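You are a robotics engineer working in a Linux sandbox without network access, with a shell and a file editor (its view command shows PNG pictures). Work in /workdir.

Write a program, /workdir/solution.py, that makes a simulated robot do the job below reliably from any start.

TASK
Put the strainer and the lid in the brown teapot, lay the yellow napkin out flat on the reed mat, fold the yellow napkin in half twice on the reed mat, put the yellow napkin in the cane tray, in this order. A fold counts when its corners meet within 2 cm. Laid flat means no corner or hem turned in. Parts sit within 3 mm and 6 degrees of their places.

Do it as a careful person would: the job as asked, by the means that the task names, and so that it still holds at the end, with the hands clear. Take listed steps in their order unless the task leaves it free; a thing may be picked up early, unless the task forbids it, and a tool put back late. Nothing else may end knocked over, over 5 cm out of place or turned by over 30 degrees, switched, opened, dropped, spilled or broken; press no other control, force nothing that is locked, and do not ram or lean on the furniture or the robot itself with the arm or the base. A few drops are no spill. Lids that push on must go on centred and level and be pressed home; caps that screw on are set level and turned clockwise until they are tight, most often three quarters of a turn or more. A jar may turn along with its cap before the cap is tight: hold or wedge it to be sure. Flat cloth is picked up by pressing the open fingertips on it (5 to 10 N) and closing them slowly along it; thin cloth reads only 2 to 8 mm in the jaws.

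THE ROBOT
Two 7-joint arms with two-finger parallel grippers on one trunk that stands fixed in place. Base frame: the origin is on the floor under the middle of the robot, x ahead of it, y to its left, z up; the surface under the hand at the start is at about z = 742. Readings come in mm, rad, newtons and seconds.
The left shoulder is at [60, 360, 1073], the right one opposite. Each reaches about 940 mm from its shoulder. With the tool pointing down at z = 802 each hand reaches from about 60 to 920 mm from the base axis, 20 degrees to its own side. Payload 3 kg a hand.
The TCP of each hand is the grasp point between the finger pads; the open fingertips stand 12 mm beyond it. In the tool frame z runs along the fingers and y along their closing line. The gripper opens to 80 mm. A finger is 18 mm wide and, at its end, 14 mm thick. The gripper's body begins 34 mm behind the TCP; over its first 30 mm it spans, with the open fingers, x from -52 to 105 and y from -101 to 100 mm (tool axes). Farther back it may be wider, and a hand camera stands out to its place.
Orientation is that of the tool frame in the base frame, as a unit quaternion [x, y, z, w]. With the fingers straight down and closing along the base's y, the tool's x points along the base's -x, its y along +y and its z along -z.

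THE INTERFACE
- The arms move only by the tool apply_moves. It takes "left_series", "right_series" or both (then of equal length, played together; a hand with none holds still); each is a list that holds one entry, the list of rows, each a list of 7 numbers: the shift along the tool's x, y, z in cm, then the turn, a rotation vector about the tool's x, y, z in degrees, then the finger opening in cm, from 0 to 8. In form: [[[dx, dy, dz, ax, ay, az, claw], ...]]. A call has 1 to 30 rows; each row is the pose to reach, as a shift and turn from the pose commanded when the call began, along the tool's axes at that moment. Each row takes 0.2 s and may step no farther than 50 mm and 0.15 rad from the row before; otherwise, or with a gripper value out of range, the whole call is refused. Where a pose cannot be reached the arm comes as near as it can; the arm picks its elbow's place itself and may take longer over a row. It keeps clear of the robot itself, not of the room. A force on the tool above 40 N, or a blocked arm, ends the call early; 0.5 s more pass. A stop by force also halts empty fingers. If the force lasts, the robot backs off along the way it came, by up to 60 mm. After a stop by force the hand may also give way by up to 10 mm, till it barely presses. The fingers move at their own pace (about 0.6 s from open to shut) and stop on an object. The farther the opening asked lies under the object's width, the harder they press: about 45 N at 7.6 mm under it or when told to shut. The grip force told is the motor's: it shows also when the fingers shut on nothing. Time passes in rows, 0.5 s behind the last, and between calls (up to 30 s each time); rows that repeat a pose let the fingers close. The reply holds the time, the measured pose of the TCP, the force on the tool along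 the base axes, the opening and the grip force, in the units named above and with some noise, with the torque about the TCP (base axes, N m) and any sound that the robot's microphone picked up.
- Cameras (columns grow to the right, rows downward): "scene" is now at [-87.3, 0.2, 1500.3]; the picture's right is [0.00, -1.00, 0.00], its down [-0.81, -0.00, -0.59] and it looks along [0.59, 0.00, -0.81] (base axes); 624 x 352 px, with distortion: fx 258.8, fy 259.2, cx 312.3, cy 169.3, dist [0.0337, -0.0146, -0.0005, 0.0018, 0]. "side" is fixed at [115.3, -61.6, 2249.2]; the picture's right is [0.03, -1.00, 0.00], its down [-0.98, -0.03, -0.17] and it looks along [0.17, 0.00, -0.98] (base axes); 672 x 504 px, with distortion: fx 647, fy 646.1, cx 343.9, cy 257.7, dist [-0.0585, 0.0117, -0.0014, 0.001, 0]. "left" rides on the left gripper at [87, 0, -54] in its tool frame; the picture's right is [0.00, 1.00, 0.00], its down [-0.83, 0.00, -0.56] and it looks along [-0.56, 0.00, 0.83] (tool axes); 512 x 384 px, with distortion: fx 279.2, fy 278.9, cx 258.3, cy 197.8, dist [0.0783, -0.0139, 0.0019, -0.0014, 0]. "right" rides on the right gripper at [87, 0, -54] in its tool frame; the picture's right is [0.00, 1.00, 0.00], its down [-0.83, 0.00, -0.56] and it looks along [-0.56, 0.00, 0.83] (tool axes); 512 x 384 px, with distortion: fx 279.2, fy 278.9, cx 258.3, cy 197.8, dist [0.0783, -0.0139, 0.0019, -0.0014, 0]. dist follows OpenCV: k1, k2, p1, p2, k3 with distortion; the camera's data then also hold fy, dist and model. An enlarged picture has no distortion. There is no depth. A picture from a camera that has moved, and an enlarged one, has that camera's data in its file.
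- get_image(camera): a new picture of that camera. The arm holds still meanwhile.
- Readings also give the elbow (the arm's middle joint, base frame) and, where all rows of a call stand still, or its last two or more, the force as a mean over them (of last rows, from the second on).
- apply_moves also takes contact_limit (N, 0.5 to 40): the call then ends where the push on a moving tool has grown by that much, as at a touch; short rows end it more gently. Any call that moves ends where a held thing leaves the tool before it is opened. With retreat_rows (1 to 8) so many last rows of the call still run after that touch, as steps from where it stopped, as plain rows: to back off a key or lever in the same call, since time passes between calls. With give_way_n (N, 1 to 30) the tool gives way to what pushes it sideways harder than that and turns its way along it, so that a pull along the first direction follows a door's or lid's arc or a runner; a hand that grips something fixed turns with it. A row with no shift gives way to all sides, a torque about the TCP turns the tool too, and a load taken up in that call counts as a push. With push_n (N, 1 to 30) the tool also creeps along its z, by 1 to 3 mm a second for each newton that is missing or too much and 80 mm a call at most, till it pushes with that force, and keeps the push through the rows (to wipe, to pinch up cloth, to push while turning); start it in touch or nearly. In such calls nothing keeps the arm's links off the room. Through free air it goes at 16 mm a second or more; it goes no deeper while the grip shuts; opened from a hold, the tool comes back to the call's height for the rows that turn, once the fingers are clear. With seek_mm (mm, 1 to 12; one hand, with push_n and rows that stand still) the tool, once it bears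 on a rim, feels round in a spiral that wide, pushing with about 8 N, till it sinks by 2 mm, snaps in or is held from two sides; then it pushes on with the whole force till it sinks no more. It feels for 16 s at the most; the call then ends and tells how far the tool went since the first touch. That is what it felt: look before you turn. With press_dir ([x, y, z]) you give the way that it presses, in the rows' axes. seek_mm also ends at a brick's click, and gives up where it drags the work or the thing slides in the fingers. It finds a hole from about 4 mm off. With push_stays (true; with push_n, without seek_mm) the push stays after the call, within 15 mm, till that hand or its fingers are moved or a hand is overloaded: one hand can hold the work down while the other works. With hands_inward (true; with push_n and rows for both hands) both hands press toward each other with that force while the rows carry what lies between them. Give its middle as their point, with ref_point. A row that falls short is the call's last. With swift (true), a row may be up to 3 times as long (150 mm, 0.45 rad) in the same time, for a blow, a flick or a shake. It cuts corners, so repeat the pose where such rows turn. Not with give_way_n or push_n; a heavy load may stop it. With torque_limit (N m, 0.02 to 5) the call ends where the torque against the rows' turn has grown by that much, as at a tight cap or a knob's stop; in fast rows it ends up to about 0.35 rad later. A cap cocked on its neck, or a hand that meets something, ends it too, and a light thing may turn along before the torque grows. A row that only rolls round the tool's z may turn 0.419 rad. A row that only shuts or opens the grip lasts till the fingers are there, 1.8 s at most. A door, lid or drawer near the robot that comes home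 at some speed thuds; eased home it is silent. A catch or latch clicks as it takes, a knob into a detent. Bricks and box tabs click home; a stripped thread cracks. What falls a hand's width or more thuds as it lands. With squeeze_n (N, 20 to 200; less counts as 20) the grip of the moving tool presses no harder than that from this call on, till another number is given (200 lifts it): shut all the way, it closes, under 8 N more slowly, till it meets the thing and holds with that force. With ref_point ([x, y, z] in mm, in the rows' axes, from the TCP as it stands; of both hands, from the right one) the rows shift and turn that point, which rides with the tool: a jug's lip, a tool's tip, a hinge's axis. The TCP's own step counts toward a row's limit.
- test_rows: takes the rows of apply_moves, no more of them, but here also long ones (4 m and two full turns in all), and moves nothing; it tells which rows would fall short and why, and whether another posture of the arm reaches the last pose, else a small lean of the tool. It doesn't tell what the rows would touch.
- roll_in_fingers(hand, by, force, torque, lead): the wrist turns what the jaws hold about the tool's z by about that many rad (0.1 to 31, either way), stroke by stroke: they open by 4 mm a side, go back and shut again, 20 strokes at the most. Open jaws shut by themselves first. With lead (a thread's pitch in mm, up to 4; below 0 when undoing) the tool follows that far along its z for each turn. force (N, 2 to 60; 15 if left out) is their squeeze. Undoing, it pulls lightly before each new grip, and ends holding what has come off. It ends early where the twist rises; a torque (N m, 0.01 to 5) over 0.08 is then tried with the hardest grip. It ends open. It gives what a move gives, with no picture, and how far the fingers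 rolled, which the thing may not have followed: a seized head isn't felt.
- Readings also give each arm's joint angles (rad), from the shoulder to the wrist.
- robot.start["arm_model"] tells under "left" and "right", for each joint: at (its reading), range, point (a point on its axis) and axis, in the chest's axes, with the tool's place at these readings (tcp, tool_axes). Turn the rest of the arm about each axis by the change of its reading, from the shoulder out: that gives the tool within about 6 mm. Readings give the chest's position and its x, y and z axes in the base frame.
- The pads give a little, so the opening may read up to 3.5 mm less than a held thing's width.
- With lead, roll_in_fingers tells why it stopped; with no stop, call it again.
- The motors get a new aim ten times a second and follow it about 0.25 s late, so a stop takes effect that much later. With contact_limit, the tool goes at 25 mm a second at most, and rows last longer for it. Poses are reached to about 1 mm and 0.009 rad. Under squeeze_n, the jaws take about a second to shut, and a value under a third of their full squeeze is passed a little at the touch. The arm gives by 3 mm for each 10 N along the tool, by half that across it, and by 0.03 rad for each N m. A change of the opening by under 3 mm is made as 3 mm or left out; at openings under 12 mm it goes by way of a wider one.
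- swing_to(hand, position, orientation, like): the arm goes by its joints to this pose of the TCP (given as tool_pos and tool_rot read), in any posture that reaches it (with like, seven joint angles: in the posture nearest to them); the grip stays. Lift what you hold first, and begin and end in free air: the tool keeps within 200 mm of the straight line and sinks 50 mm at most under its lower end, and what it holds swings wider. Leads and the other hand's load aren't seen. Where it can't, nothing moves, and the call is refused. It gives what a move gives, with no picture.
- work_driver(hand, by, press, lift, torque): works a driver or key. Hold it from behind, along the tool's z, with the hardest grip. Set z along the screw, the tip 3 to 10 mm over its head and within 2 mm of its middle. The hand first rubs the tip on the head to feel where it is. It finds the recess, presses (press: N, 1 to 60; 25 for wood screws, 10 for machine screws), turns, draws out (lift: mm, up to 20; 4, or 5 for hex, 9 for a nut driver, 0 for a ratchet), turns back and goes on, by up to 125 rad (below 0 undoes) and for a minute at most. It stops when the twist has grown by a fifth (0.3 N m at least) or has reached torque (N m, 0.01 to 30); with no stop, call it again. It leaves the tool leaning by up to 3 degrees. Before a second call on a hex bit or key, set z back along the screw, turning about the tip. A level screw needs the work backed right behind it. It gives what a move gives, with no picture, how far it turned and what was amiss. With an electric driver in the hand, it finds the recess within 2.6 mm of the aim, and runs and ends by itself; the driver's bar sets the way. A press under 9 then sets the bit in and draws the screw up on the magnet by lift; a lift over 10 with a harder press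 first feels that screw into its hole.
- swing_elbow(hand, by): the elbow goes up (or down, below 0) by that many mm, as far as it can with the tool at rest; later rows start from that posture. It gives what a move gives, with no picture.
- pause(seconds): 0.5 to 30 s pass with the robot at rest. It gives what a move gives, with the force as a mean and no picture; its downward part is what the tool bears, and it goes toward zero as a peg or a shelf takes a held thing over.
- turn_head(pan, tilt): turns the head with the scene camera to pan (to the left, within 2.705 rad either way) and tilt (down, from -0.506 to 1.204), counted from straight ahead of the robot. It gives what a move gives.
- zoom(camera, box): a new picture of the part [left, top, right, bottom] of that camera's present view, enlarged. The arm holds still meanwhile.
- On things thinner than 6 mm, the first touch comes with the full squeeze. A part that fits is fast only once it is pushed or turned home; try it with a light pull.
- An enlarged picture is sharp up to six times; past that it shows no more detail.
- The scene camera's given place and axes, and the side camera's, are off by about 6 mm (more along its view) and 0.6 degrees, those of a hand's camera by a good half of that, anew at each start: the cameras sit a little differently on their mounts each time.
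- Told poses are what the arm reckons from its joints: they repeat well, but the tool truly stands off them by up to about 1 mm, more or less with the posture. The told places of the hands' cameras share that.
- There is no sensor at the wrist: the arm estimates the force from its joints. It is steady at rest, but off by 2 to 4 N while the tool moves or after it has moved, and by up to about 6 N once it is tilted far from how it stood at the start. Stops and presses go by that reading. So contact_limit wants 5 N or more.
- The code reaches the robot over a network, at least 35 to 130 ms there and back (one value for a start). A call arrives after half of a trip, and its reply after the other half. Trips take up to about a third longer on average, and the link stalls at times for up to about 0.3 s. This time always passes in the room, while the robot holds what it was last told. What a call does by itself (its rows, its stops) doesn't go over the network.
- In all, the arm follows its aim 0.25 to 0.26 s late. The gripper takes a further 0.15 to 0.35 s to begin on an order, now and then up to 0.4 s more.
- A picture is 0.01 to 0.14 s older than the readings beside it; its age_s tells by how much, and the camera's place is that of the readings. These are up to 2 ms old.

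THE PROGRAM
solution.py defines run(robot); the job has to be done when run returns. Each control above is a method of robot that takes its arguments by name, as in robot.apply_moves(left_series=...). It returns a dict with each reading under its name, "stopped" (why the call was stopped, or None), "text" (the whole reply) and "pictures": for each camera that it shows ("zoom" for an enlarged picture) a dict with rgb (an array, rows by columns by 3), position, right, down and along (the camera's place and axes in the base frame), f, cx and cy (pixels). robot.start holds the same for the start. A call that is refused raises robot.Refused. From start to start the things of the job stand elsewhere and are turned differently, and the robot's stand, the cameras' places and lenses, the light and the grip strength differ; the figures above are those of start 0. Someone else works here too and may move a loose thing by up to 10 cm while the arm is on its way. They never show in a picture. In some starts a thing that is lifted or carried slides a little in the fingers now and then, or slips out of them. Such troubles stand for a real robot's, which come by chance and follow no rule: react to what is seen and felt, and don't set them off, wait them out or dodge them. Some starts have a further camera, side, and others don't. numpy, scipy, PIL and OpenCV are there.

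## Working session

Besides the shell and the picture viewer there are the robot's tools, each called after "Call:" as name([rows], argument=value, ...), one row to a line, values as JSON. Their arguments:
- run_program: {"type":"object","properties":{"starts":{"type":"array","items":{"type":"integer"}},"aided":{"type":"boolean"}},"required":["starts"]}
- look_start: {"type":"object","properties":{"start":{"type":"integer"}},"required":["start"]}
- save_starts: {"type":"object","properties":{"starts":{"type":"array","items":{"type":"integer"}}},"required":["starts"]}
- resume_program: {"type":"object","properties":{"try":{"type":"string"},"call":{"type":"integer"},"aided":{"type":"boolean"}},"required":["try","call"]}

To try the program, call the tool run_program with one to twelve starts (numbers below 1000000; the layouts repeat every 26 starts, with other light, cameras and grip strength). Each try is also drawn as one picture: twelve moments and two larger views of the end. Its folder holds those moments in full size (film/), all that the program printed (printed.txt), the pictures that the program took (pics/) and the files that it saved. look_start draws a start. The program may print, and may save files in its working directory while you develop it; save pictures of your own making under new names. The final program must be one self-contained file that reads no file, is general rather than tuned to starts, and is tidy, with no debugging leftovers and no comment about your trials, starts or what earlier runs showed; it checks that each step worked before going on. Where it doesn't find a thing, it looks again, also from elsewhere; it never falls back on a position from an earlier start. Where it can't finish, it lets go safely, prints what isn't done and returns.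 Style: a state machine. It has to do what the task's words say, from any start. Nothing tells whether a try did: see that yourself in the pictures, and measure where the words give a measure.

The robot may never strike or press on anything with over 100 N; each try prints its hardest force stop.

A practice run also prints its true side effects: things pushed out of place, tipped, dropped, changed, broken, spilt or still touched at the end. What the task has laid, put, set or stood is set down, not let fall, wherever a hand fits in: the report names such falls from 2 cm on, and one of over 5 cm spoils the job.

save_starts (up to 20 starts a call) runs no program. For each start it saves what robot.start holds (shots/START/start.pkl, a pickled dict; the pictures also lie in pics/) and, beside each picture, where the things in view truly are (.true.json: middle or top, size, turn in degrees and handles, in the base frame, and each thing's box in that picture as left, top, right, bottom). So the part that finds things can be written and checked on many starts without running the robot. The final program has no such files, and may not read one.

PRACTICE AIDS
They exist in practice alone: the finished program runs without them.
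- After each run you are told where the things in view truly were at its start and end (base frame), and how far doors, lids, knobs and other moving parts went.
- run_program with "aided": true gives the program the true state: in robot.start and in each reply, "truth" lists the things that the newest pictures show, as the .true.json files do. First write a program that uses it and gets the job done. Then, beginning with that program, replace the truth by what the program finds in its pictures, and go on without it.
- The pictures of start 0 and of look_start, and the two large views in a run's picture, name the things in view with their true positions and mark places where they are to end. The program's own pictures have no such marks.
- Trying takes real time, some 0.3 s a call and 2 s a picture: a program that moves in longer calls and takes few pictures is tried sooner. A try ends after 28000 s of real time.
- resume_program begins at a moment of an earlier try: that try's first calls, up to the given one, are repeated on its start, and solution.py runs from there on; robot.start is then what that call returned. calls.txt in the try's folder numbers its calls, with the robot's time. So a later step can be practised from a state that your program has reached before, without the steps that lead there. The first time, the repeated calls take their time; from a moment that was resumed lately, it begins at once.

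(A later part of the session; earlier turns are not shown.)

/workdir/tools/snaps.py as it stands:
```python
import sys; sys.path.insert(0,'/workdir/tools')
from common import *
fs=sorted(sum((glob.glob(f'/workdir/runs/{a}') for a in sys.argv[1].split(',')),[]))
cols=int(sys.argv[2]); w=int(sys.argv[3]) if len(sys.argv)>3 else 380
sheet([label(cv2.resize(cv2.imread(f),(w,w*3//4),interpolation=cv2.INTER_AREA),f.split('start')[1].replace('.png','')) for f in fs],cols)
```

```bash
cd /workdir; cat runs/07[45]*/log.txt | cut -c1-200; python3 tools/snaps.py '07[45]*/s0*right.png' 3 450
```

```text
[1 297s 1] VARIANT stow2(j,release='x',pics=False,strokes=((8,45,-1),(-25,45,-1)))
[2 300s 4] OWN start [5 2 4] [0 0 1] [-8  3  9] [-2  1 14] 3D 14 48.8
[4 307s 23] OWN shut [5 1 4] [0 0 1] [-7  3  9] [-1  1 14] 3D 14 10.2
[5 308s 28]    lift True [(8.9, 18.1)] 
[5 308s 28] OWN lift [5 2 4] [0 0 1] [-10   2   9] [-3  0 14] 3D 16 8.9
[6 313s 46] OWN tow8 [5 1 3] [0 0 1] [-10   5   3] [-2  0 13] 3D 16 6.3
[7 314s 51] OWN tow9 [5 2 3] [0 0 1] [-11   5   3] [-2  1 13] 3D 16 6.3
[8 316s 57] OWN tow10 [6 2 6] [0 0 2] [-5  6 23] [ 7  0 21] 3D 22 6.3
[9 317s 62] OWN tow11 [ 0  1 14] [0 0 6] [-14   5  12] [-7 -1 19] 3D 16 6.3
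[10 318s 67] OWN tow12 [1 2 8] [0 0 4] [-16   6  12] [-8  0 18] 3D 19 6.3
[11 319s 74] OWN tow13 [2 2 8] [0 0 4] [-16   5  12] [-8  0 18] 3D 19 6.3
[12 321s 78] OWN opened [2 2 8] [0 0 4] [-16   5  12] [-8  0 18] 3D 19 24.1
[13 323s 80] OWN away [2 2 8] [0 0 4] [-16   5  12] [-8  0 18] 3D 19 24.1
[15 326s 87] OWN down [1 2 8] [0 0 3] [-20   7  13] [-8 -1 19] 3D 23 4.3
[16 330s 102] OWN stroked [2 2 9] [0 0 3] [-19   7  13] [-8 -1 19] 3D 23 76.2
[17 332s 107] OWN up [2 2 9] [0 0 4] [-19   8  12] [-8  0 19] 3D 22 75.9
[19 335s 115] OWN down [2 2 8] [0 0 3] [-18   7  12] [-8  0 19] 3D 21 3.0
[20 340s 133] OWN stroked [2 2 6] [0 0 3] [-17   6   7] [-2  0 13] 3D 19 74.2
[21 342s 138] OWN up [2 2 8] [0 0 4] [-17   6  12] [-8 -1 19] 3D 20 76.9
[1 297s 2] VARIANT stow3(j,sdip=-2.5,bite=50)
[2 300s 5] OWN start [5 2 4] [0 0 1] [-8  3  9] [-2  1 14] 3D 14 58.7
[4 306s 29] OWN shut [10  0  8] [0 0 6] [-13   9  19] [-18   2  27] 3D 34 6.6
[5 308s 37]    lift True [(3.3, 22.2)] 
[5 308s 37] OWN lift [ 9  1 30] [ 0  0 31] [-7 10 47] [-8  6 57] 3D 33 3.3
[7 312s 62] OWN tow8 [ 9  0 72] [ 0  0 72] [-8 10 88] [-12   6  95] 3D 32 3.0
[11 315s 82] OWN tow10 [ 9  0 72] [ 0  0 72] [-8 11 89] [-11   6  96] 3D 32 3.0
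[13 318s 97] OWN tow13 [ 9  0 13] [ 0  0 13] [-15   7  21] [-11   5  39] 3D 33 3.0
[15 321s 115] OWN opened [9 6 4] [0 0 4] [-3 12 33] [ 5  8 30] 3D 32 23.8
[17 323s 122] OWN down [10  5  7] [0 0 3] [-1 10 26] [ 4  6 24] 3D 25 3.3
[18 328s 144] OWN stroked [11  5  5] [0 0 4] [ 9  8 15] [10  5 16] 3D 16 73.6
[19 330s 146] OWN away [11  5  5] [0 0 4] [ 9  8 15] [10  5 16] 3D 16 73.6
```

View /tmp/m.png

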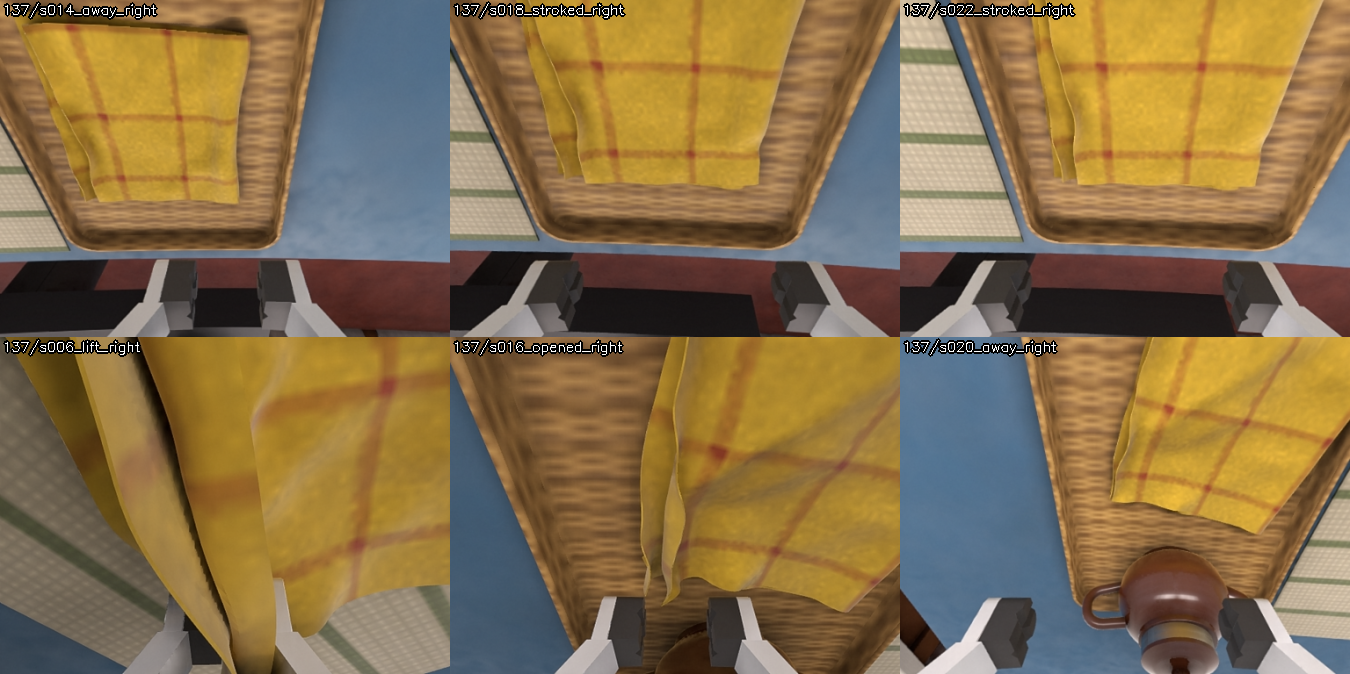

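```bash
cd /workdir; cat tools/preflat.py; python3 tools/preflat.py 067 4
```

```text
import sys; sys.path.insert(0,'/workdir/tools')
from common import *
ns=allns()
# corners of the napkin as last seen before the first fold, worst first
items=[]
for run in sys.argv[1].split(','):
  for r in sorted(glob.glob(f'/workdir/runs/{run}_*')):
    fs=sorted(glob.glob(r+'/v*napkin.pkl')); ds=[ld(ns,f) for f in fs]
    for d,e in zip(ds,ds[1:]):
        if e['did']!='fold_once' or d['did']=='fold_once' or d['truth']['yellow napkin']['lies_open']<.8: continue
        Cn=np.array(d['truth']['yellow napkin']['own_corners'],float)
        plan=ns['Plan'](d['v'],d['c'],280,743,1.); o=ns['Outline'](plan,np.zeros(plan.seen.shape,bool))
        for fl in o.flaws()[::2]:
            c=Cn[np.linalg.norm(Cn[:,:2]-fl.point,axis=1).argmin()]; err=np.linalg.norm(c[:2]-fl.point)
            p=ns['Plan'](d['v'],fl.point-20*fl.outward,45,743,90/200); im=bgr(p.rgb*1.1)
            ray=c-d['v'].position; q=d['v'].position+ray*(743-d['v'].position[2])/ray[2]
            cv2.circle(im,tuple(map(int,p.pixels(q))),2,(0,0,255),-1); cv2.circle(im,tuple(map(int,p.pixels(fl.point))),2,(255,0,0),-1)
            im=np.ascontiguousarray(im[::-1,::-1]); label(im,f"{r.split('start')[1]} e{err:.0f} z{c[2]-742:.0f} m{fl.size+10:.0f}"); items.append((-err,len(items),im))
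items.sort(); print(np.round([-x[0] for x in items]).astype(int)); sheet([x[2] for x in items[:int(sys.argv[2])]],9)
[26 18 15 11  9  9  8  7  6  5  5  5  5  4  4  4  4  4  4  4  4  3  3  3  3  3  3  3  3  3  2  2  2  2  2  2  2  2  2  2  1  1  1  1  1  1  1  1]
```

View /tmp/m.png

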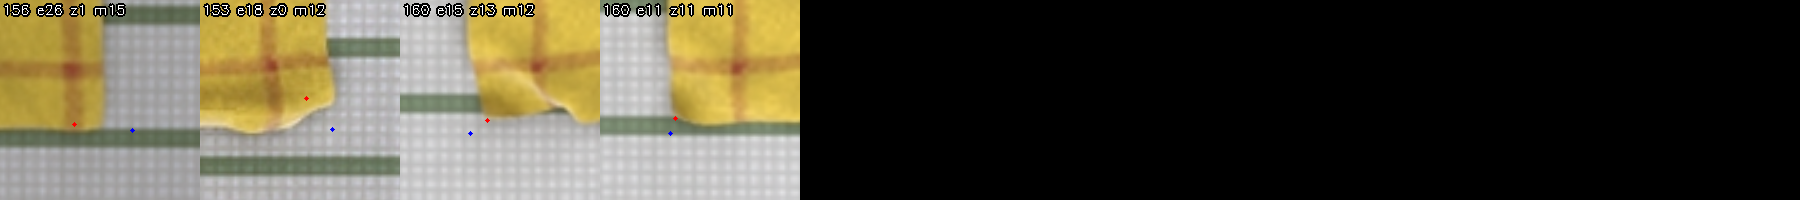

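```bash
cd /workdir; wc -l dev/*; cat dev/p_head.py dev/p_core.py
```

```text
    77 dev/base0.py
    14 dev/d_draw.py
   182 dev/d_job.py
    36 dev/d_log.py
    21 dev/d_resume.py
   111 dev/d_trace.py
    24 dev/e1.py
    21 dev/e2.py
    99 dev/e3.py
    23 dev/e4.py
   120 dev/e5.py
   205 dev/e6.py
   377 dev/p_cloth.py
   298 dev/p_core.py
   169 dev/p_eyes.py
   200 dev/p_fold.py
     4 dev/p_head.py
    61 dev/p_job.py
   185 dev/p_outline.py
   115 dev/p_shapes.py
   175 dev/p_teapot.py
     0 dev/queue.txt
    51 dev/t1.py
    21 dev/x1.py
    26 dev/x2.py
    24 dev/x3.py
    24 dev/x4.py
    33 dev/x5.py
     1 dev/x_again.py
   122 dev/x_exp.py
    25 dev/x_film.py
   149 dev/x_lab.py
   117 dev/x_lab2.py
     1 dev/x_until.py
     2 dev/x_var.py
  3113 total
"""Puts the strainer and the lid in the teapot, lays the napkin out flat, folds it twice and stows it in the tray.

Lengths are in mm and angles in degrees, in the robot's base frame. Job at the end of the file is the state machine.
"""
import copy
from collections import Counter, namedtuple
from itertools import product

import cv2
import numpy as np
from scipy.ndimage import gaussian_filter1d, maximum_filter1d, median_filter
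from scipy.optimize import least_squares
from scipy.spatial.transform import Rotation

HANDS = ("left", "right")
SIDE = {"left": 1.0, "right": -1.0}
UP = np.array([0.0, 0.0, 1.0])
FINGERS_DOWN = np.diag([-1.0, 1.0, -1.0])
FINGERTIP = 12.0          # mm from the TCP to the end of the fingers
FINGER_WIDTH = 18.0
WRIST_BACK, WRIST_SIDE = 207.0, 88.0
ARM_SPAN = 702.0          # shoulder to wrist, a little short of the stretched arm
SAFE_HEIGHT = 890.0       # the fingers pass over everything on the table

# A stop on a hand's way. None keeps a value; step is the length of a row in mm.
To = namedtuple("To", "position rotation claw step", defaults=(None, None, None, 45.0))


# ---------------------------------------------------------------- geometry

def unit(v):
    v = np.asarray(v, float)
    return v / max(np.linalg.norm(v), 1e-9)


def dist(a, b):
    return float(np.linalg.norm(np.asarray(a, float) - np.asarray(b, float)))


def heading(v):
    return float(np.degrees(np.arctan2(v[1], v[0])))


def along(degrees):
    return np.array([np.cos(np.radians(degrees)), np.sin(np.radians(degrees))])


def wrap(degrees):
    return (degrees + 180.0) % 360.0 - 180.0


def across(v):
    """The plane vector turned a quarter to the left."""
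    return np.array([-v[1], v[0]], float)


def at(xy, z):
    return np.array([xy[0], xy[1], z], float)


def turn(axis, degrees):
    return Rotation.from_rotvec(unit(axis) * np.radians(degrees)).as_matrix()


def tool(yaw, tilt=0.0):
    """Fingers down, the camera behind them as seen along yaw; tilt swings the fingers toward yaw."""
    return turn(UP, yaw) @ turn([0, -1, 0], tilt) @ FINGERS_DOWN


def fingertip_drop(rotation, claw):
    """How far the lowest edge of the fingertips lies under the TCP."""
    return float(np.abs(rotation[2]) @ [FINGER_WIDTH / 2, claw / 2 + 7, FINGERTIP])


def other(hand):
    return HANDS[hand == "left"]


def yaw_of(rotation):
    q = Rotation.from_matrix(rotation @ FINGERS_DOWN).as_quat()
    return wrap(2 * np.degrees(np.arctan2(q[2], q[3])))


# ---------------------------------------------------------------- arms

class Arms:
    """Moves the two hands through poses given in the base frame."""

    def __init__(self, robot):
        self.robot = robot
        self.reading = dict(robot.start)
        self.aim = {h: self.pose(h) for h in HANDS}
        self.claw = {h: min(self.opening(h), 80.0) if self.grip(h) < 3 else 0.0 for h in HANDS}
        chest = np.array(robot.start["chest position"])
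        self.shoulder = {h: chest + robot.start["arm_model"][h]["point"][0] for h in HANDS}

    def pose(self, hand):
        return (np.array(self.reading[hand + "_tool_pos"], float),
                Rotation.from_quat(self.reading[hand + "_tool_rot"]).as_matrix())

    def opening(self, hand):
        return self.reading[hand + "_opening"]

    def grip(self, hand):
        return self.reading[hand + "_grasp_force"]

    def force(self, hand):
        return np.array(self.reading[hand + "_ft_force"], float)

    def call(self, name, **arguments):
        reply = getattr(self.robot, name)(**arguments)
        self.reading.update(reply)
        return reply

    def bearing(self, hand, point):
        return heading(np.asarray(point)[:2] - self.shoulder[hand][:2])

    def spare(self, hand, position, rotation):
        """How many mm of reach the arm has left at this pose."""
        axis = rotation[:, 2]
        d = position - WRIST_BACK * axis - self.shoulder[hand]
        lengthwise = d @ axis
        return ARM_SPAN - np.hypot(lengthwise, np.linalg.norm(d - lengthwise * axis) - WRIST_SIDE)

    def leaned(self, hand, position, rotation, stretch=0.0):
        """The rotation, with the fingers swung outward as far as it takes to reach the position."""
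        hinge = at(-across(along(self.bearing(hand, position))), 0)
        options = [turn(hinge, a) @ rotation for a in range(0, 61, 3)]
        spare = [self.spare(hand, position, r) + stretch for r in options]
        return next((r for r, s in zip(options, spare) if s >= 0), options[int(np.argmax(spare))])

    def roll(self, hand, position, yaw):
        """How far the wrist is rolled from the middle of its range."""
        return wrap(yaw - self.bearing(hand, position) + 45 * SIDE[hand])

    def rows(self, hand, poses):
        p0, r0 = self.aim[hand]
        return [[float(v) for v in (*(r0.T @ (p - p0) / 10),
                                    *Rotation.from_matrix(r0.T @ r).as_rotvec(degrees=True), claw / 10)]
                for p, r, claw in poses]

    def unwound(self, hand, position, rotation):
        """A pose as six numbers that blend without taking the wrist through its end stop."""
        yaw = yaw_of(rotation)
        lean = Rotation.from_matrix(turn(UP, -yaw) @ rotation @ FINGERS_DOWN).as_rotvec(degrees=True)
        yaw = self.roll(hand, position, yaw) + self.bearing(hand, position) - 45 * SIDE[hand]
        return np.r_[position, yaw, lean[:2]]

    def trace(self, ways):
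        """Cuts the ways of the hands into rows of equal number."""
        now = {h: To(*self.aim[h], self.claw[h]) for h in ways}
        poses = {h: [] for h in ways}
        for k in range(max(map(len, ways.values()))):
            ends, count = {}, 1
            for h, way in ways.items():
                goal = To(*(old if new is None else new for old, new in zip(now[h], way[min(k, len(way) - 1)])))
                ends[h] = self.unwound(h, *now[h][:2]), self.unwound(h, *goal[:2])
                change = ends[h][1] - ends[h][0]
                count = max(count, int(np.ceil(np.linalg.norm(change[:3]) / goal.step)),
                            int(np.ceil((abs(change[3]) + np.linalg.norm(change[4:])) / 8.4)))
                now[h] = goal
            for h in ways:
                for v in np.linspace(*ends[h], count + 1)[1:]:
                    lean = Rotation.from_rotvec([v[4], v[5], 0], degrees=True).as_matrix()
                    poses[h].append((v[:3], turn(UP, v[3]) @ lean @ FINGERS_DOWN, now[h].claw))
        return poses

    def move(self, ways, rest=0, lead=False, **options):
        """Plays the ways together. True if every hand got to the end of its way.

        The fingers answer later than the arm; with lead they get their orders a row early.
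        """
        poses = {h: p + p[-1:] * rest for h, p in self.trace(ways).items()}
        if lead:
            poses = {h: [(*now[:2], then[2]) for now, then in zip(p, p[1:] + p[-1:])] for h, p in poses.items()}
        for first in range(0, len(next(iter(poses.values()))), 30):
            part = {h: p[first:first + 30] for h, p in poses.items()}
            reply = self.call("apply_moves", **{h + "_series": [self.rows(h, p)] for h, p in part.items()}, **options)
            arrived = not reply["stopped"]
            for h, p in part.items():
                position, rotation, self.claw[h] = p[-1]
                off = dist(self.pose(h)[0], position) > 12 or \
                    Rotation.from_matrix(rotation.T @ self.pose(h)[1]).magnitude() > 0.06
                self.aim[h] = self.pose(h) if reply["stopped"] or off else (position, rotation)
                arrived &= not off
            if not arrived:
                return False
        return True

    def clear(self, ways):
        """True if the hands can go these ways without falling short."""
        series = {}
        for h, poses in self.trace(ways).items():
            picked = np.linspace(len(poses) - 1, 0, min(len(poses), 30)).round().astype(int)[::-1]
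            series[h + "_series"] = [self.rows(h, [poses[k] for k in picked])]
        try:
            return not any("fall short" in key for key in self.robot.test_rows(**series))
        except self.robot.Refused:
            return False

    def swing(self, hand, position, rotation, **options):
        try:
            self.call("swing_to", hand=hand, position=position.tolist(),
                      orientation=Rotation.from_matrix(rotation).as_quat().tolist(), **options)
        except self.robot.Refused:
            return False
        self.aim[hand] = self.pose(hand)
        return True

    def unwind(self, hand):
        """Brings a twisted upper arm back into the plane of the arm, with the tool left where it is."""
        joints = [float(j) for j in self.reading[hand + "_joint angles"]]
        if abs(joints[2]) > 0.55 and self.aim[hand][0][2] > SAFE_HEIGHT + 30:
            joints[0] = -SIDE[hand] * float(np.radians(self.bearing(hand, self.aim[hand][0])))
            joints[2] = joints[4] = 0.0
            self.swing(hand, *self.aim[hand], like=joints)

    def travel(self, goals):
        """Lifts the hands off the work and apart, and takes them to their goals in free air."""
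        gap = (self.aim["left"][0] - self.aim["right"][0])[:2]
        apart = at(unit(gap), 0) * max(340 - np.linalg.norm(gap), 0) / 2
        goals = {h: goal._replace(rotation=self.aim[h][1]) if goal.rotation is None else goal for h, goal in goals.items()}
        ways = {h: [To(self.raised(h, 790), step=30), To(self.raised(h, SAFE_HEIGHT) + SIDE[h] * apart), goal]
                for h, goal in goals.items()}
        arrived = self.move(ways, rest=1)
        for hand in sorted(goals, key=lambda h: -SIDE[h] * goals[h].position[1]):
            self.unwind(hand)
            if not (arrived or self.move({hand: [To(self.raised(hand, SAFE_HEIGHT + 50)), goals[hand]]}, rest=1)):
                self.swing(hand, *goals[hand][:2])
        return all(dist(self.aim[h][0], goal.position) < 10 for h, goal in goals.items())

    def settle(self, hand):
        """Takes up what the hand is off its aim."""
        self.move({hand: [To(2 * self.aim[hand][0] - self.pose(hand)[0])]})

    def shifted(self, hand, by):
        return self.aim[hand][0] + np.asarray(by, float)

    def raised(self, hand, z):
        """Straight above the hand, no lower than z."""
        return at(self.aim[hand][0], max(self.aim[hand][0][2], z))


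# ---------------------------------------------------------------- cameras

class View:
    """A picture with its camera."""

    def __init__(self, picture, gain=1.0):
        self.rgb = np.ascontiguousarray(picture["rgb"] * gain, np.float32)
        self.position = np.array(picture["position"], float)
        self.axes = np.array([picture[k] for k in ("right", "down", "along")], float)
        self.focal = np.array([picture["f"], picture.get("fy", picture["f"])], float)
        self.centre = np.array([picture["cx"], picture["cy"]], float)
        self.distortion = np.array(picture.get("dist", np.zeros(5)), float)
        self.size = np.array(self.rgb.shape[1::-1], float)

    def remounted(self, error):
        """The same view from a camera that is shifted (mm) and turned (degrees) along its own axes."""
        view = copy.copy(self)
        view.position = self.position + error[:3] @ self.axes
        view.axes = Rotation.from_rotvec(error[3:], degrees=True).as_matrix() @ self.axes
        return view

    def pixels(self, points):
        local = (np.asarray(points, float) - self.position) @ self.axes.T
        depth = np.maximum(local[..., 2], 1e-3)
        x, y = np.clip(local[..., 0] / depth, -2, 2), np.clip(local[..., 1] / depth, -2, 2)
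        k1, k2, p1, p2, k3 = self.distortion
        r = np.minimum(x * x + y * y, 3.0)
        gain = 1 + r * (k1 + r * (k2 + r * k3))
        return np.stack([x * gain + 2 * p1 * x * y + p2 * (r + 2 * x * x),
                         y * gain + 2 * p2 * x * y + p1 * (r + 2 * y * y)], -1) * self.focal + self.centre

    def rays(self, pixels):
        flat = (np.asarray(pixels, float).reshape(-1, 2) - self.centre) / self.focal
        flat = cv2.undistortPoints(flat[:, None], np.eye(3), self.distortion)[:, 0]
        return np.c_[flat, np.ones(len(flat))] @ self.axes

    def on_plane(self, pixels, z):
        rays = self.rays(pixels)
        return self.position[:2] + rays[:, :2] * ((z - self.position[2]) / rays[:, 2])[:, None]


class Plan:
    """A view drawn onto a level plane: rows run along the base's x, columns along its y."""

    def __init__(self, view, middle, half, z, scale=1.0):
        self.origin = np.asarray(middle, float)[:2] - half
        self.scale = scale
        count = np.ceil(2 * np.broadcast_to(half, 2) / scale).astype(int)
        grid = np.stack(np.meshgrid(np.arange(count[0]), np.arange(count[1]), indexing="ij"), -1)
        self.grid = self.origin + grid * scale
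        uv = view.pixels(np.dstack([self.grid, np.full(count, z)])).astype(np.float32)
        self.seen = ((uv > 1) & (uv < view.size - 2)).all(-1)
        self.rgb = cv2.remap(view.rgb, uv[..., 0], uv[..., 1], cv2.INTER_LINEAR)

    def points(self, pixels):
        return self.origin + np.asarray(pixels, float)[..., ::-1] * self.scale

    def pixels(self, points):
        return ((np.asarray(points, float)[..., :2] - self.origin) / self.scale)[..., ::-1]
```

```bash
cd /workdir; cat dev/p_fold.py dev/p_job.py
```

```text
# ---------------------------------------------------------------- folding and stowing the napkin

FIRM = 3.0                # mm that the fingertips are aimed under the mat's top, so that both bear
# The way of the held edge over the crease: how far along and how high, in lengths of the flap.
ARC = ((0.3, 0.45), (0.65, 0.8), (1.0, 1.0), (1.35, 0.78), (1.65, 0.5), (1.88, 0.2))
TOW = 90.0                # the fingers tow the packet this high: its end still trails
SCOOP = 40.0              # mm of the packet's edge that are taken between the fingers
# A fold is made with the hands (the one farther from the robot first) this far in from the sides and tilted
# and dipped by this much; they scoop up this bite of the edge, go this far past the far end and let go at this height.
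# Only upright fingers get under two loose layers, so the hand at the first crease makes room.
Style = namedtuple("Style", "insets tilts dip bite past height")
STYLES = (Style((14.0, 14.0), (0.0, 0.0), 0.5, 28.0, 5.0, 4.0),
          Style((14.0, 10.0), (0.0, MOST_TILT), 0.7, 38.0, 8.0, 6.0))
# The stops of a fold: down to the edge, closing on it, over to the far end, letting go and stroking it flat.
Fold = namedtuple("Fold", "down closing over opening stroke")


def corners_of(middle, angle, length, width):
    """A rectangle whose long side has this heading: near right, far right, far left and near left."""
    forward = along((angle + 90) % 180 - 90)
    return middle + np.array([[-1, -1], [1, -1], [1, 1], [-1, 1]]) @ np.array([length * forward, width * across(forward)]) / 2


class FoldStates(ClothWork):
    """Each fold takes the near end by its two corners and lays it on the far end."""

    def plan_fold(self, quad, style, tilt=0.0):
        """The fold of this quad, whose corners are near right, far right, far left and near left."""
        insets, tilts = np.array([style.insets, np.maximum(style.tilts, tilt)])[:, ::1 if quad[3, 0] > quad[0, 0] else -1]
        near, far = (Pair((left + right + unit(left - right) * np.diff(insets)) / 2, heading(left - right),
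                          dist(left, right) - insets.sum(), tilts, style.dip) for left, right in (quad[[3, 0]], quad[[2, 1]]))
        forward, bite, wide = unit(far.middle - near.middle), style.bite, style.bite + 8
        edge = Pair(far.middle + style.past * forward, far.angle, near.span, tilts, 2.0)
        near, far = moved(near, bite * forward), moved(edge, -bite * forward)
        flap = dist(near.middle, far.middle) / 2
        closing = [self.pair_stop(moved(near, -claw / 2 * forward), -FIRM, claw, 3) for claw in (wide, *np.linspace(wide, 0, 12), 0)]
        over = [self.pair_stop(near, 5, step=3), self.pair_stop(moved(near, 8 * forward), 22, step=8)]
        over += [self.pair_stop(blend(near, far, way / 2), rise * flap, step=22) for way, rise in ARC]
        over += [self.pair_stop(far, style.height + 6, step=10), self.pair_stop(far, style.height, step=4)]
        opening, stroke = ([self.pair_stop(moved(edge, (claw / 2 - back) * forward), above, claw, step) for back, claw, above, step in stops]
                           for stops in ([(bite, claw, style.height, 5) for claw in (0, 8, 16, 24, 24)]
                                         + [(bite, 24, 50, 14), (66, 4, 50, 35), (66, 4, 12, 14), (66, 4, style.height - 7, 3)],
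                                         [(66, claw, style.height - 7, 9) for claw in np.linspace(4, 76, 14)] + [(66, 76, 45, 12)]))
        return Fold(self.pair_approach(moved(near, -wide / 2 * forward), wide), closing, over, opening, stroke)

    def awkwardness(self, stops):
        """How near the stops come to the limits of the arms or to the teapot."""
        cost = 0.0
        for stop in stops:
            for hand, (position, rotation, *_) in stop.items():
                spare = self.arms.spare(hand, position, rotation)
                cost += max(40 - spare, 0) + 0.4 * max(spare - 290, 0) + 500 * abs(rotation[2, 1])
                cost += 5 * max(165 - dist(position[:2], self.table.pot), 0)
        return cost / len(stops)

    def places_on_mat(self, half):
        """Middles at which a thing that reaches this far along x and y lies well within the mat."""
        room = np.minimum(MAT_HALF - 10 - np.asarray(half), 70)
        return [self.table.mat + room * (x, y) for x in (-1, 0, 1) for y in (-0.3, 0.4, 1)]

    def can_fold(self, plan):
        return self.possible(self.joined(plan.down + plan.over + plan.stroke[-2:]))

    def fold(self, quad):
        """One finger of each hand pins the edge while the other scoops it up; at the far end the edge is stroked flat."""
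        self.count("folding the napkin", 12)
        arms, style = self.arms, STYLES[self.folds]
        plans = (self.plan_fold(quad, style, tilt) for tilt in (0, 3, 6))
        plan = next(filter(self.can_fold, plans), None)
        if plan is None:
            return self.turn_strip if self.folds else self.draw_near
        if arms.move(self.joined(plan.down)) and arms.move(self.joined(plan.closing), lead=True):
            self.lift(self.joined(plan.over[:2]), rest=1)
            if all(arms.opening(hand) > 0.8 for hand in HANDS) and self.carry_over(plan.over[2:]):
                self.let_go(plan)
                self.napkin_at = (quad.sum(0) + 2 * quad[1:3].sum(0)) / 8
                self.crease_side = unit(quad[[0, 3]].sum(0) - quad[1:3].sum(0))
                self.folds += 1
                return self.check_fold
        self.put_down(HANDS)
        return self.check_fold if self.folds else self.spread

    def carry_over(self, stops):
        return self.arms.move(self.joined(stops), rest=1)

    def let_go(self, plan):
        self.arms.move(self.joined(plan.opening), lead=True)
        self.arms.move(self.joined(plan.stroke), lead=True)

    def fold_once(self):
        self.folds = 0
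        return self.fold(self.quad)

    def draw_near(self):
        middle, angle = self.quad.mean(0), self.crosswise()
        if not self.slide(middle - 60 * along(angle - 90), angle, self.work_place(58) - middle, 90 - angle):
            return self.lay_again
        return self.spread

    def strip_places(self, middle):
        """How the strip may lie for the second fold, as (heading, middle, fold), the handiest first."""
        options = []
        for goal in (33, 147):
            corners = corners_of(np.zeros(2), goal, NAPKIN, NAPKIN / 2)
            options += [(goal, place, self.plan_fold(place + corners, STYLES[1])) for place in self.places_on_mat(corners.max(0))]
        return sorted(options, key=lambda o: self.awkwardness(o[2].down[-1:] + o[2].stroke[-2:]) + 0.05 * dist(o[1], middle))

    def turn_strip(self):
        """Slides the strip round until it points away, as far as the arms need to work side by side at its ends."""
        self.count("turning the napkin", 10)
        middle, _, long = self.napkin.box()
        angle = heading(long) % 180
        for goal, place, plan in self.strip_places(middle):
            if self.can_fold(plan) and self.slide(middle, angle, place - middle, goal - angle):
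                self.crease_side = turn(UP, goal - angle)[:2, :2] @ self.crease_side
                return self.check_fold
        raise Stuck("the arms cannot reach to turn the napkin")

    def fold_again(self):
        return self.fold(self.napkin.lengthwise())

    def lies_folded(self, napkin):
        """True if the outline is the rectangle that the folds so far should leave."""
        _, short, long = napkin.box()
        size = np.linalg.norm([short, long], axis=1)
        return bool((np.abs(size - (NAPKIN / 2, NAPKIN / self.folds)) < 19).all()) and napkin.area > 0.85 * size.prod()

    def check_fold(self):
        self.napkin = self.see_napkin()
        if not self.lies_folded(self.napkin):
            return self.start_over
        if self.folds == 1:
            return self.fold_again if abs(self.crease_side[1]) > 0.7 else self.turn_strip
        self.done("fold the napkin in half twice")
        self.table.find_tray()
        return self.stow

    def start_over(self):
        self.count("folding the napkin afresh", 3)
        self.held, self.stalls, self.widest = [], 0, 0.0
        for what in ("spreading the napkin", "smoothing the napkin", "drawing the napkin taut"):
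            del self.tries[what]
        return self.spread

    def stow(self):
        """Takes the packet by its last crease and tows it, its open end trailing, over the rim into the tray."""
        self.count("stowing the napkin", 6)
        arms, table, hand = self.arms, self.table, "right"
        middle, *sides = self.napkin.box()
        side = max(sides, key=lambda s: abs(unit(s) @ self.crease_side))
        outward, direction = unit(side) * np.sign(side @ self.crease_side), along(table.tray_yaw - 90)
        edge = self.napkin.nearest(middle + outward * np.linalg.norm(side) / 2)
        end = table.tray - 50 * along(table.tray_yaw) + (NAPKIN / 4 - SCOOP + 8) * direction
        swing = wrap(heading(direction) - heading(outward))
        yaw = min((heading(outward) + 90, heading(outward) - 90),
                  key=lambda y: max(abs(arms.roll(hand, edge, y)), abs(arms.roll(hand, end, y + swing))))
        if not self.scoop(hand, edge, outward, yaw):
            return self.check_fold
        knots = np.array([arms.aim[hand][0][:2], edge + 10 * outward + 30 * direction, end - 280 * direction, end - 220 * direction])
        way = []
        for share in np.linspace(0, 1, 9)[1:]:
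            spot = np.array([1, 3, 3, 1]) * share ** np.arange(4) * (1 - share) ** np.arange(3, -1, -1) @ knots
            point = at(spot, MAT_Z + FINGERTIP + 40 + (TOW - 60) * share)
            way.append(To(point, arms.leaned(hand, point, tool(yaw + swing * min(1.4 * share, 1))), step=20))
        way += [To(at(end - back * direction, TRAY_Z + FINGERTIP + above), step=step) for back, above, step in (
            (165, TOW - 3, 20), (75, TOW - 3, 18), (42, 56, 15), (15, 28, 15), (0, 9, 8))]
        if not arms.move({hand: way}):
            self.put_down([hand])
            return self.check_fold
        end = end + 12 * direction
        arms.move({hand: [To(), To(at(end, arms.aim[hand][0][2]), claw=24.0, step=4), To(), To(at(end, TRAY_Z + 50), step=10),
                          To(at(end, SAFE_HEIGHT), step=25)]})
        self.napkin_at = end - 55 * direction
        return self.check_stowed

    def scoop(self, hand, edge, outward, yaw):
        """One finger pins the packet down while the other sweeps its folded edge up against it.

        The pinning finger creeps inward, since the least move outward would draw the top layer along.
        """
        arms, rotation, wide = self.arms, turn(at(across(outward), 0), 1.5) @ tool(yaw), SCOOP + 9
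        way = [self.stop(hand, edge - (SCOOP - claw / 2 + 0.2 * (wide - claw)) * outward, rotation, above, claw, step)
               for claw, above, step in ((wide, 135, 45), (wide, 28, 45), (wide, 8, 12),
                                         *((claw, -FIRM - 2, 3) for claw in (wide, *np.linspace(wide, 0, 11), 0)), (0, 28, 10))]
        arms.travel({hand: way[0], other(hand): self.eyes.parked(other(hand), edge)})
        if arms.move({hand: way[1:4]}) and arms.move({hand: way[4:-1]}, lead=True):
            self.lift({hand: way[-1:]}, rest=1)
            if arms.opening(hand) > 1:
                return True
        self.put_down([hand])
        return False

    def check_stowed(self):
        napkin = self.see_napkin()
        if not (self.lies_folded(napkin) and self.table.in_tray(napkin.edge, 3).all()):
            return self.start_over
        self.done("put the napkin in the tray")
        return None


# ---------------------------------------------------------------- the job

class Job(TeapotStates, SpreadStates, FoldStates):
    """Each state is a method that does one step and returns the next state, or None at the end."""

    STEPS = ("put the strainer in the teapot", "put the lid on the teapot", "lay the napkin out flat",
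             "fold the napkin in half twice", "put the napkin in the tray")

    def __init__(self, robot):
        self.arms = Arms(robot)
        self.eyes = Eyes(self.arms)
        self.table = Table(self.arms, self.eyes)
        self.chance = np.random.default_rng(0)
        self.tries, self.steps_done = Counter(), 0
        self.part, self.spot, self.foot, self.hand, self.clutter = STRAINER, None, None, None, {}
        self.napkin, self.napkin_at, self.plan = None, None, None
        self.held, self.stalls, self.widest, self.misses = [], 0, 0.0, 0
        self.quad, self.flaw, self.worst, self.cures = None, None, 0, np.zeros(8, int)
        self.folds, self.crease_side = 0, None

    def count(self, what, limit):
        self.tries[what] += 1
        if self.tries[what] > limit:
            raise Stuck(f"{what} did not work")

    def done(self, step):
        self.steps_done = self.STEPS.index(step) + 1

    def undo(self, step):
        self.steps_done = self.STEPS.index(step)

    def survey(self):
        self.table.find_mat()
        self.table.find_tray()
        return self.find_part

    def withdraw(self):
        """Sets down what a hand may still have and takes both hands away."""
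        for hand in HANDS:
            if self.arms.claw[hand] == 0:
                if self.arms.opening(hand) > 0.8:
                    self.arms.move({hand: [To(at(self.arms.aim[hand][0], MAT_Z + 20), step=5)]}, contact_limit=5)
                self.arms.move({hand: [To(claw=80.0), To()]})
        self.arms.travel({hand: self.eyes.parked(hand, (0, 0)) for hand in HANDS})

    def work(self):
        state = self.survey
        try:
            while state:
                state = state()
        except (Stuck, self.arms.robot.Refused) as trouble:
            print(f"Stopped: {trouble}.")
        self.withdraw()
        left = self.STEPS[self.steps_done:]
        print("Not done: " + "; ".join(left) + "." if left else "All steps are done.")


def run(robot):
    Job(robot).work()
```

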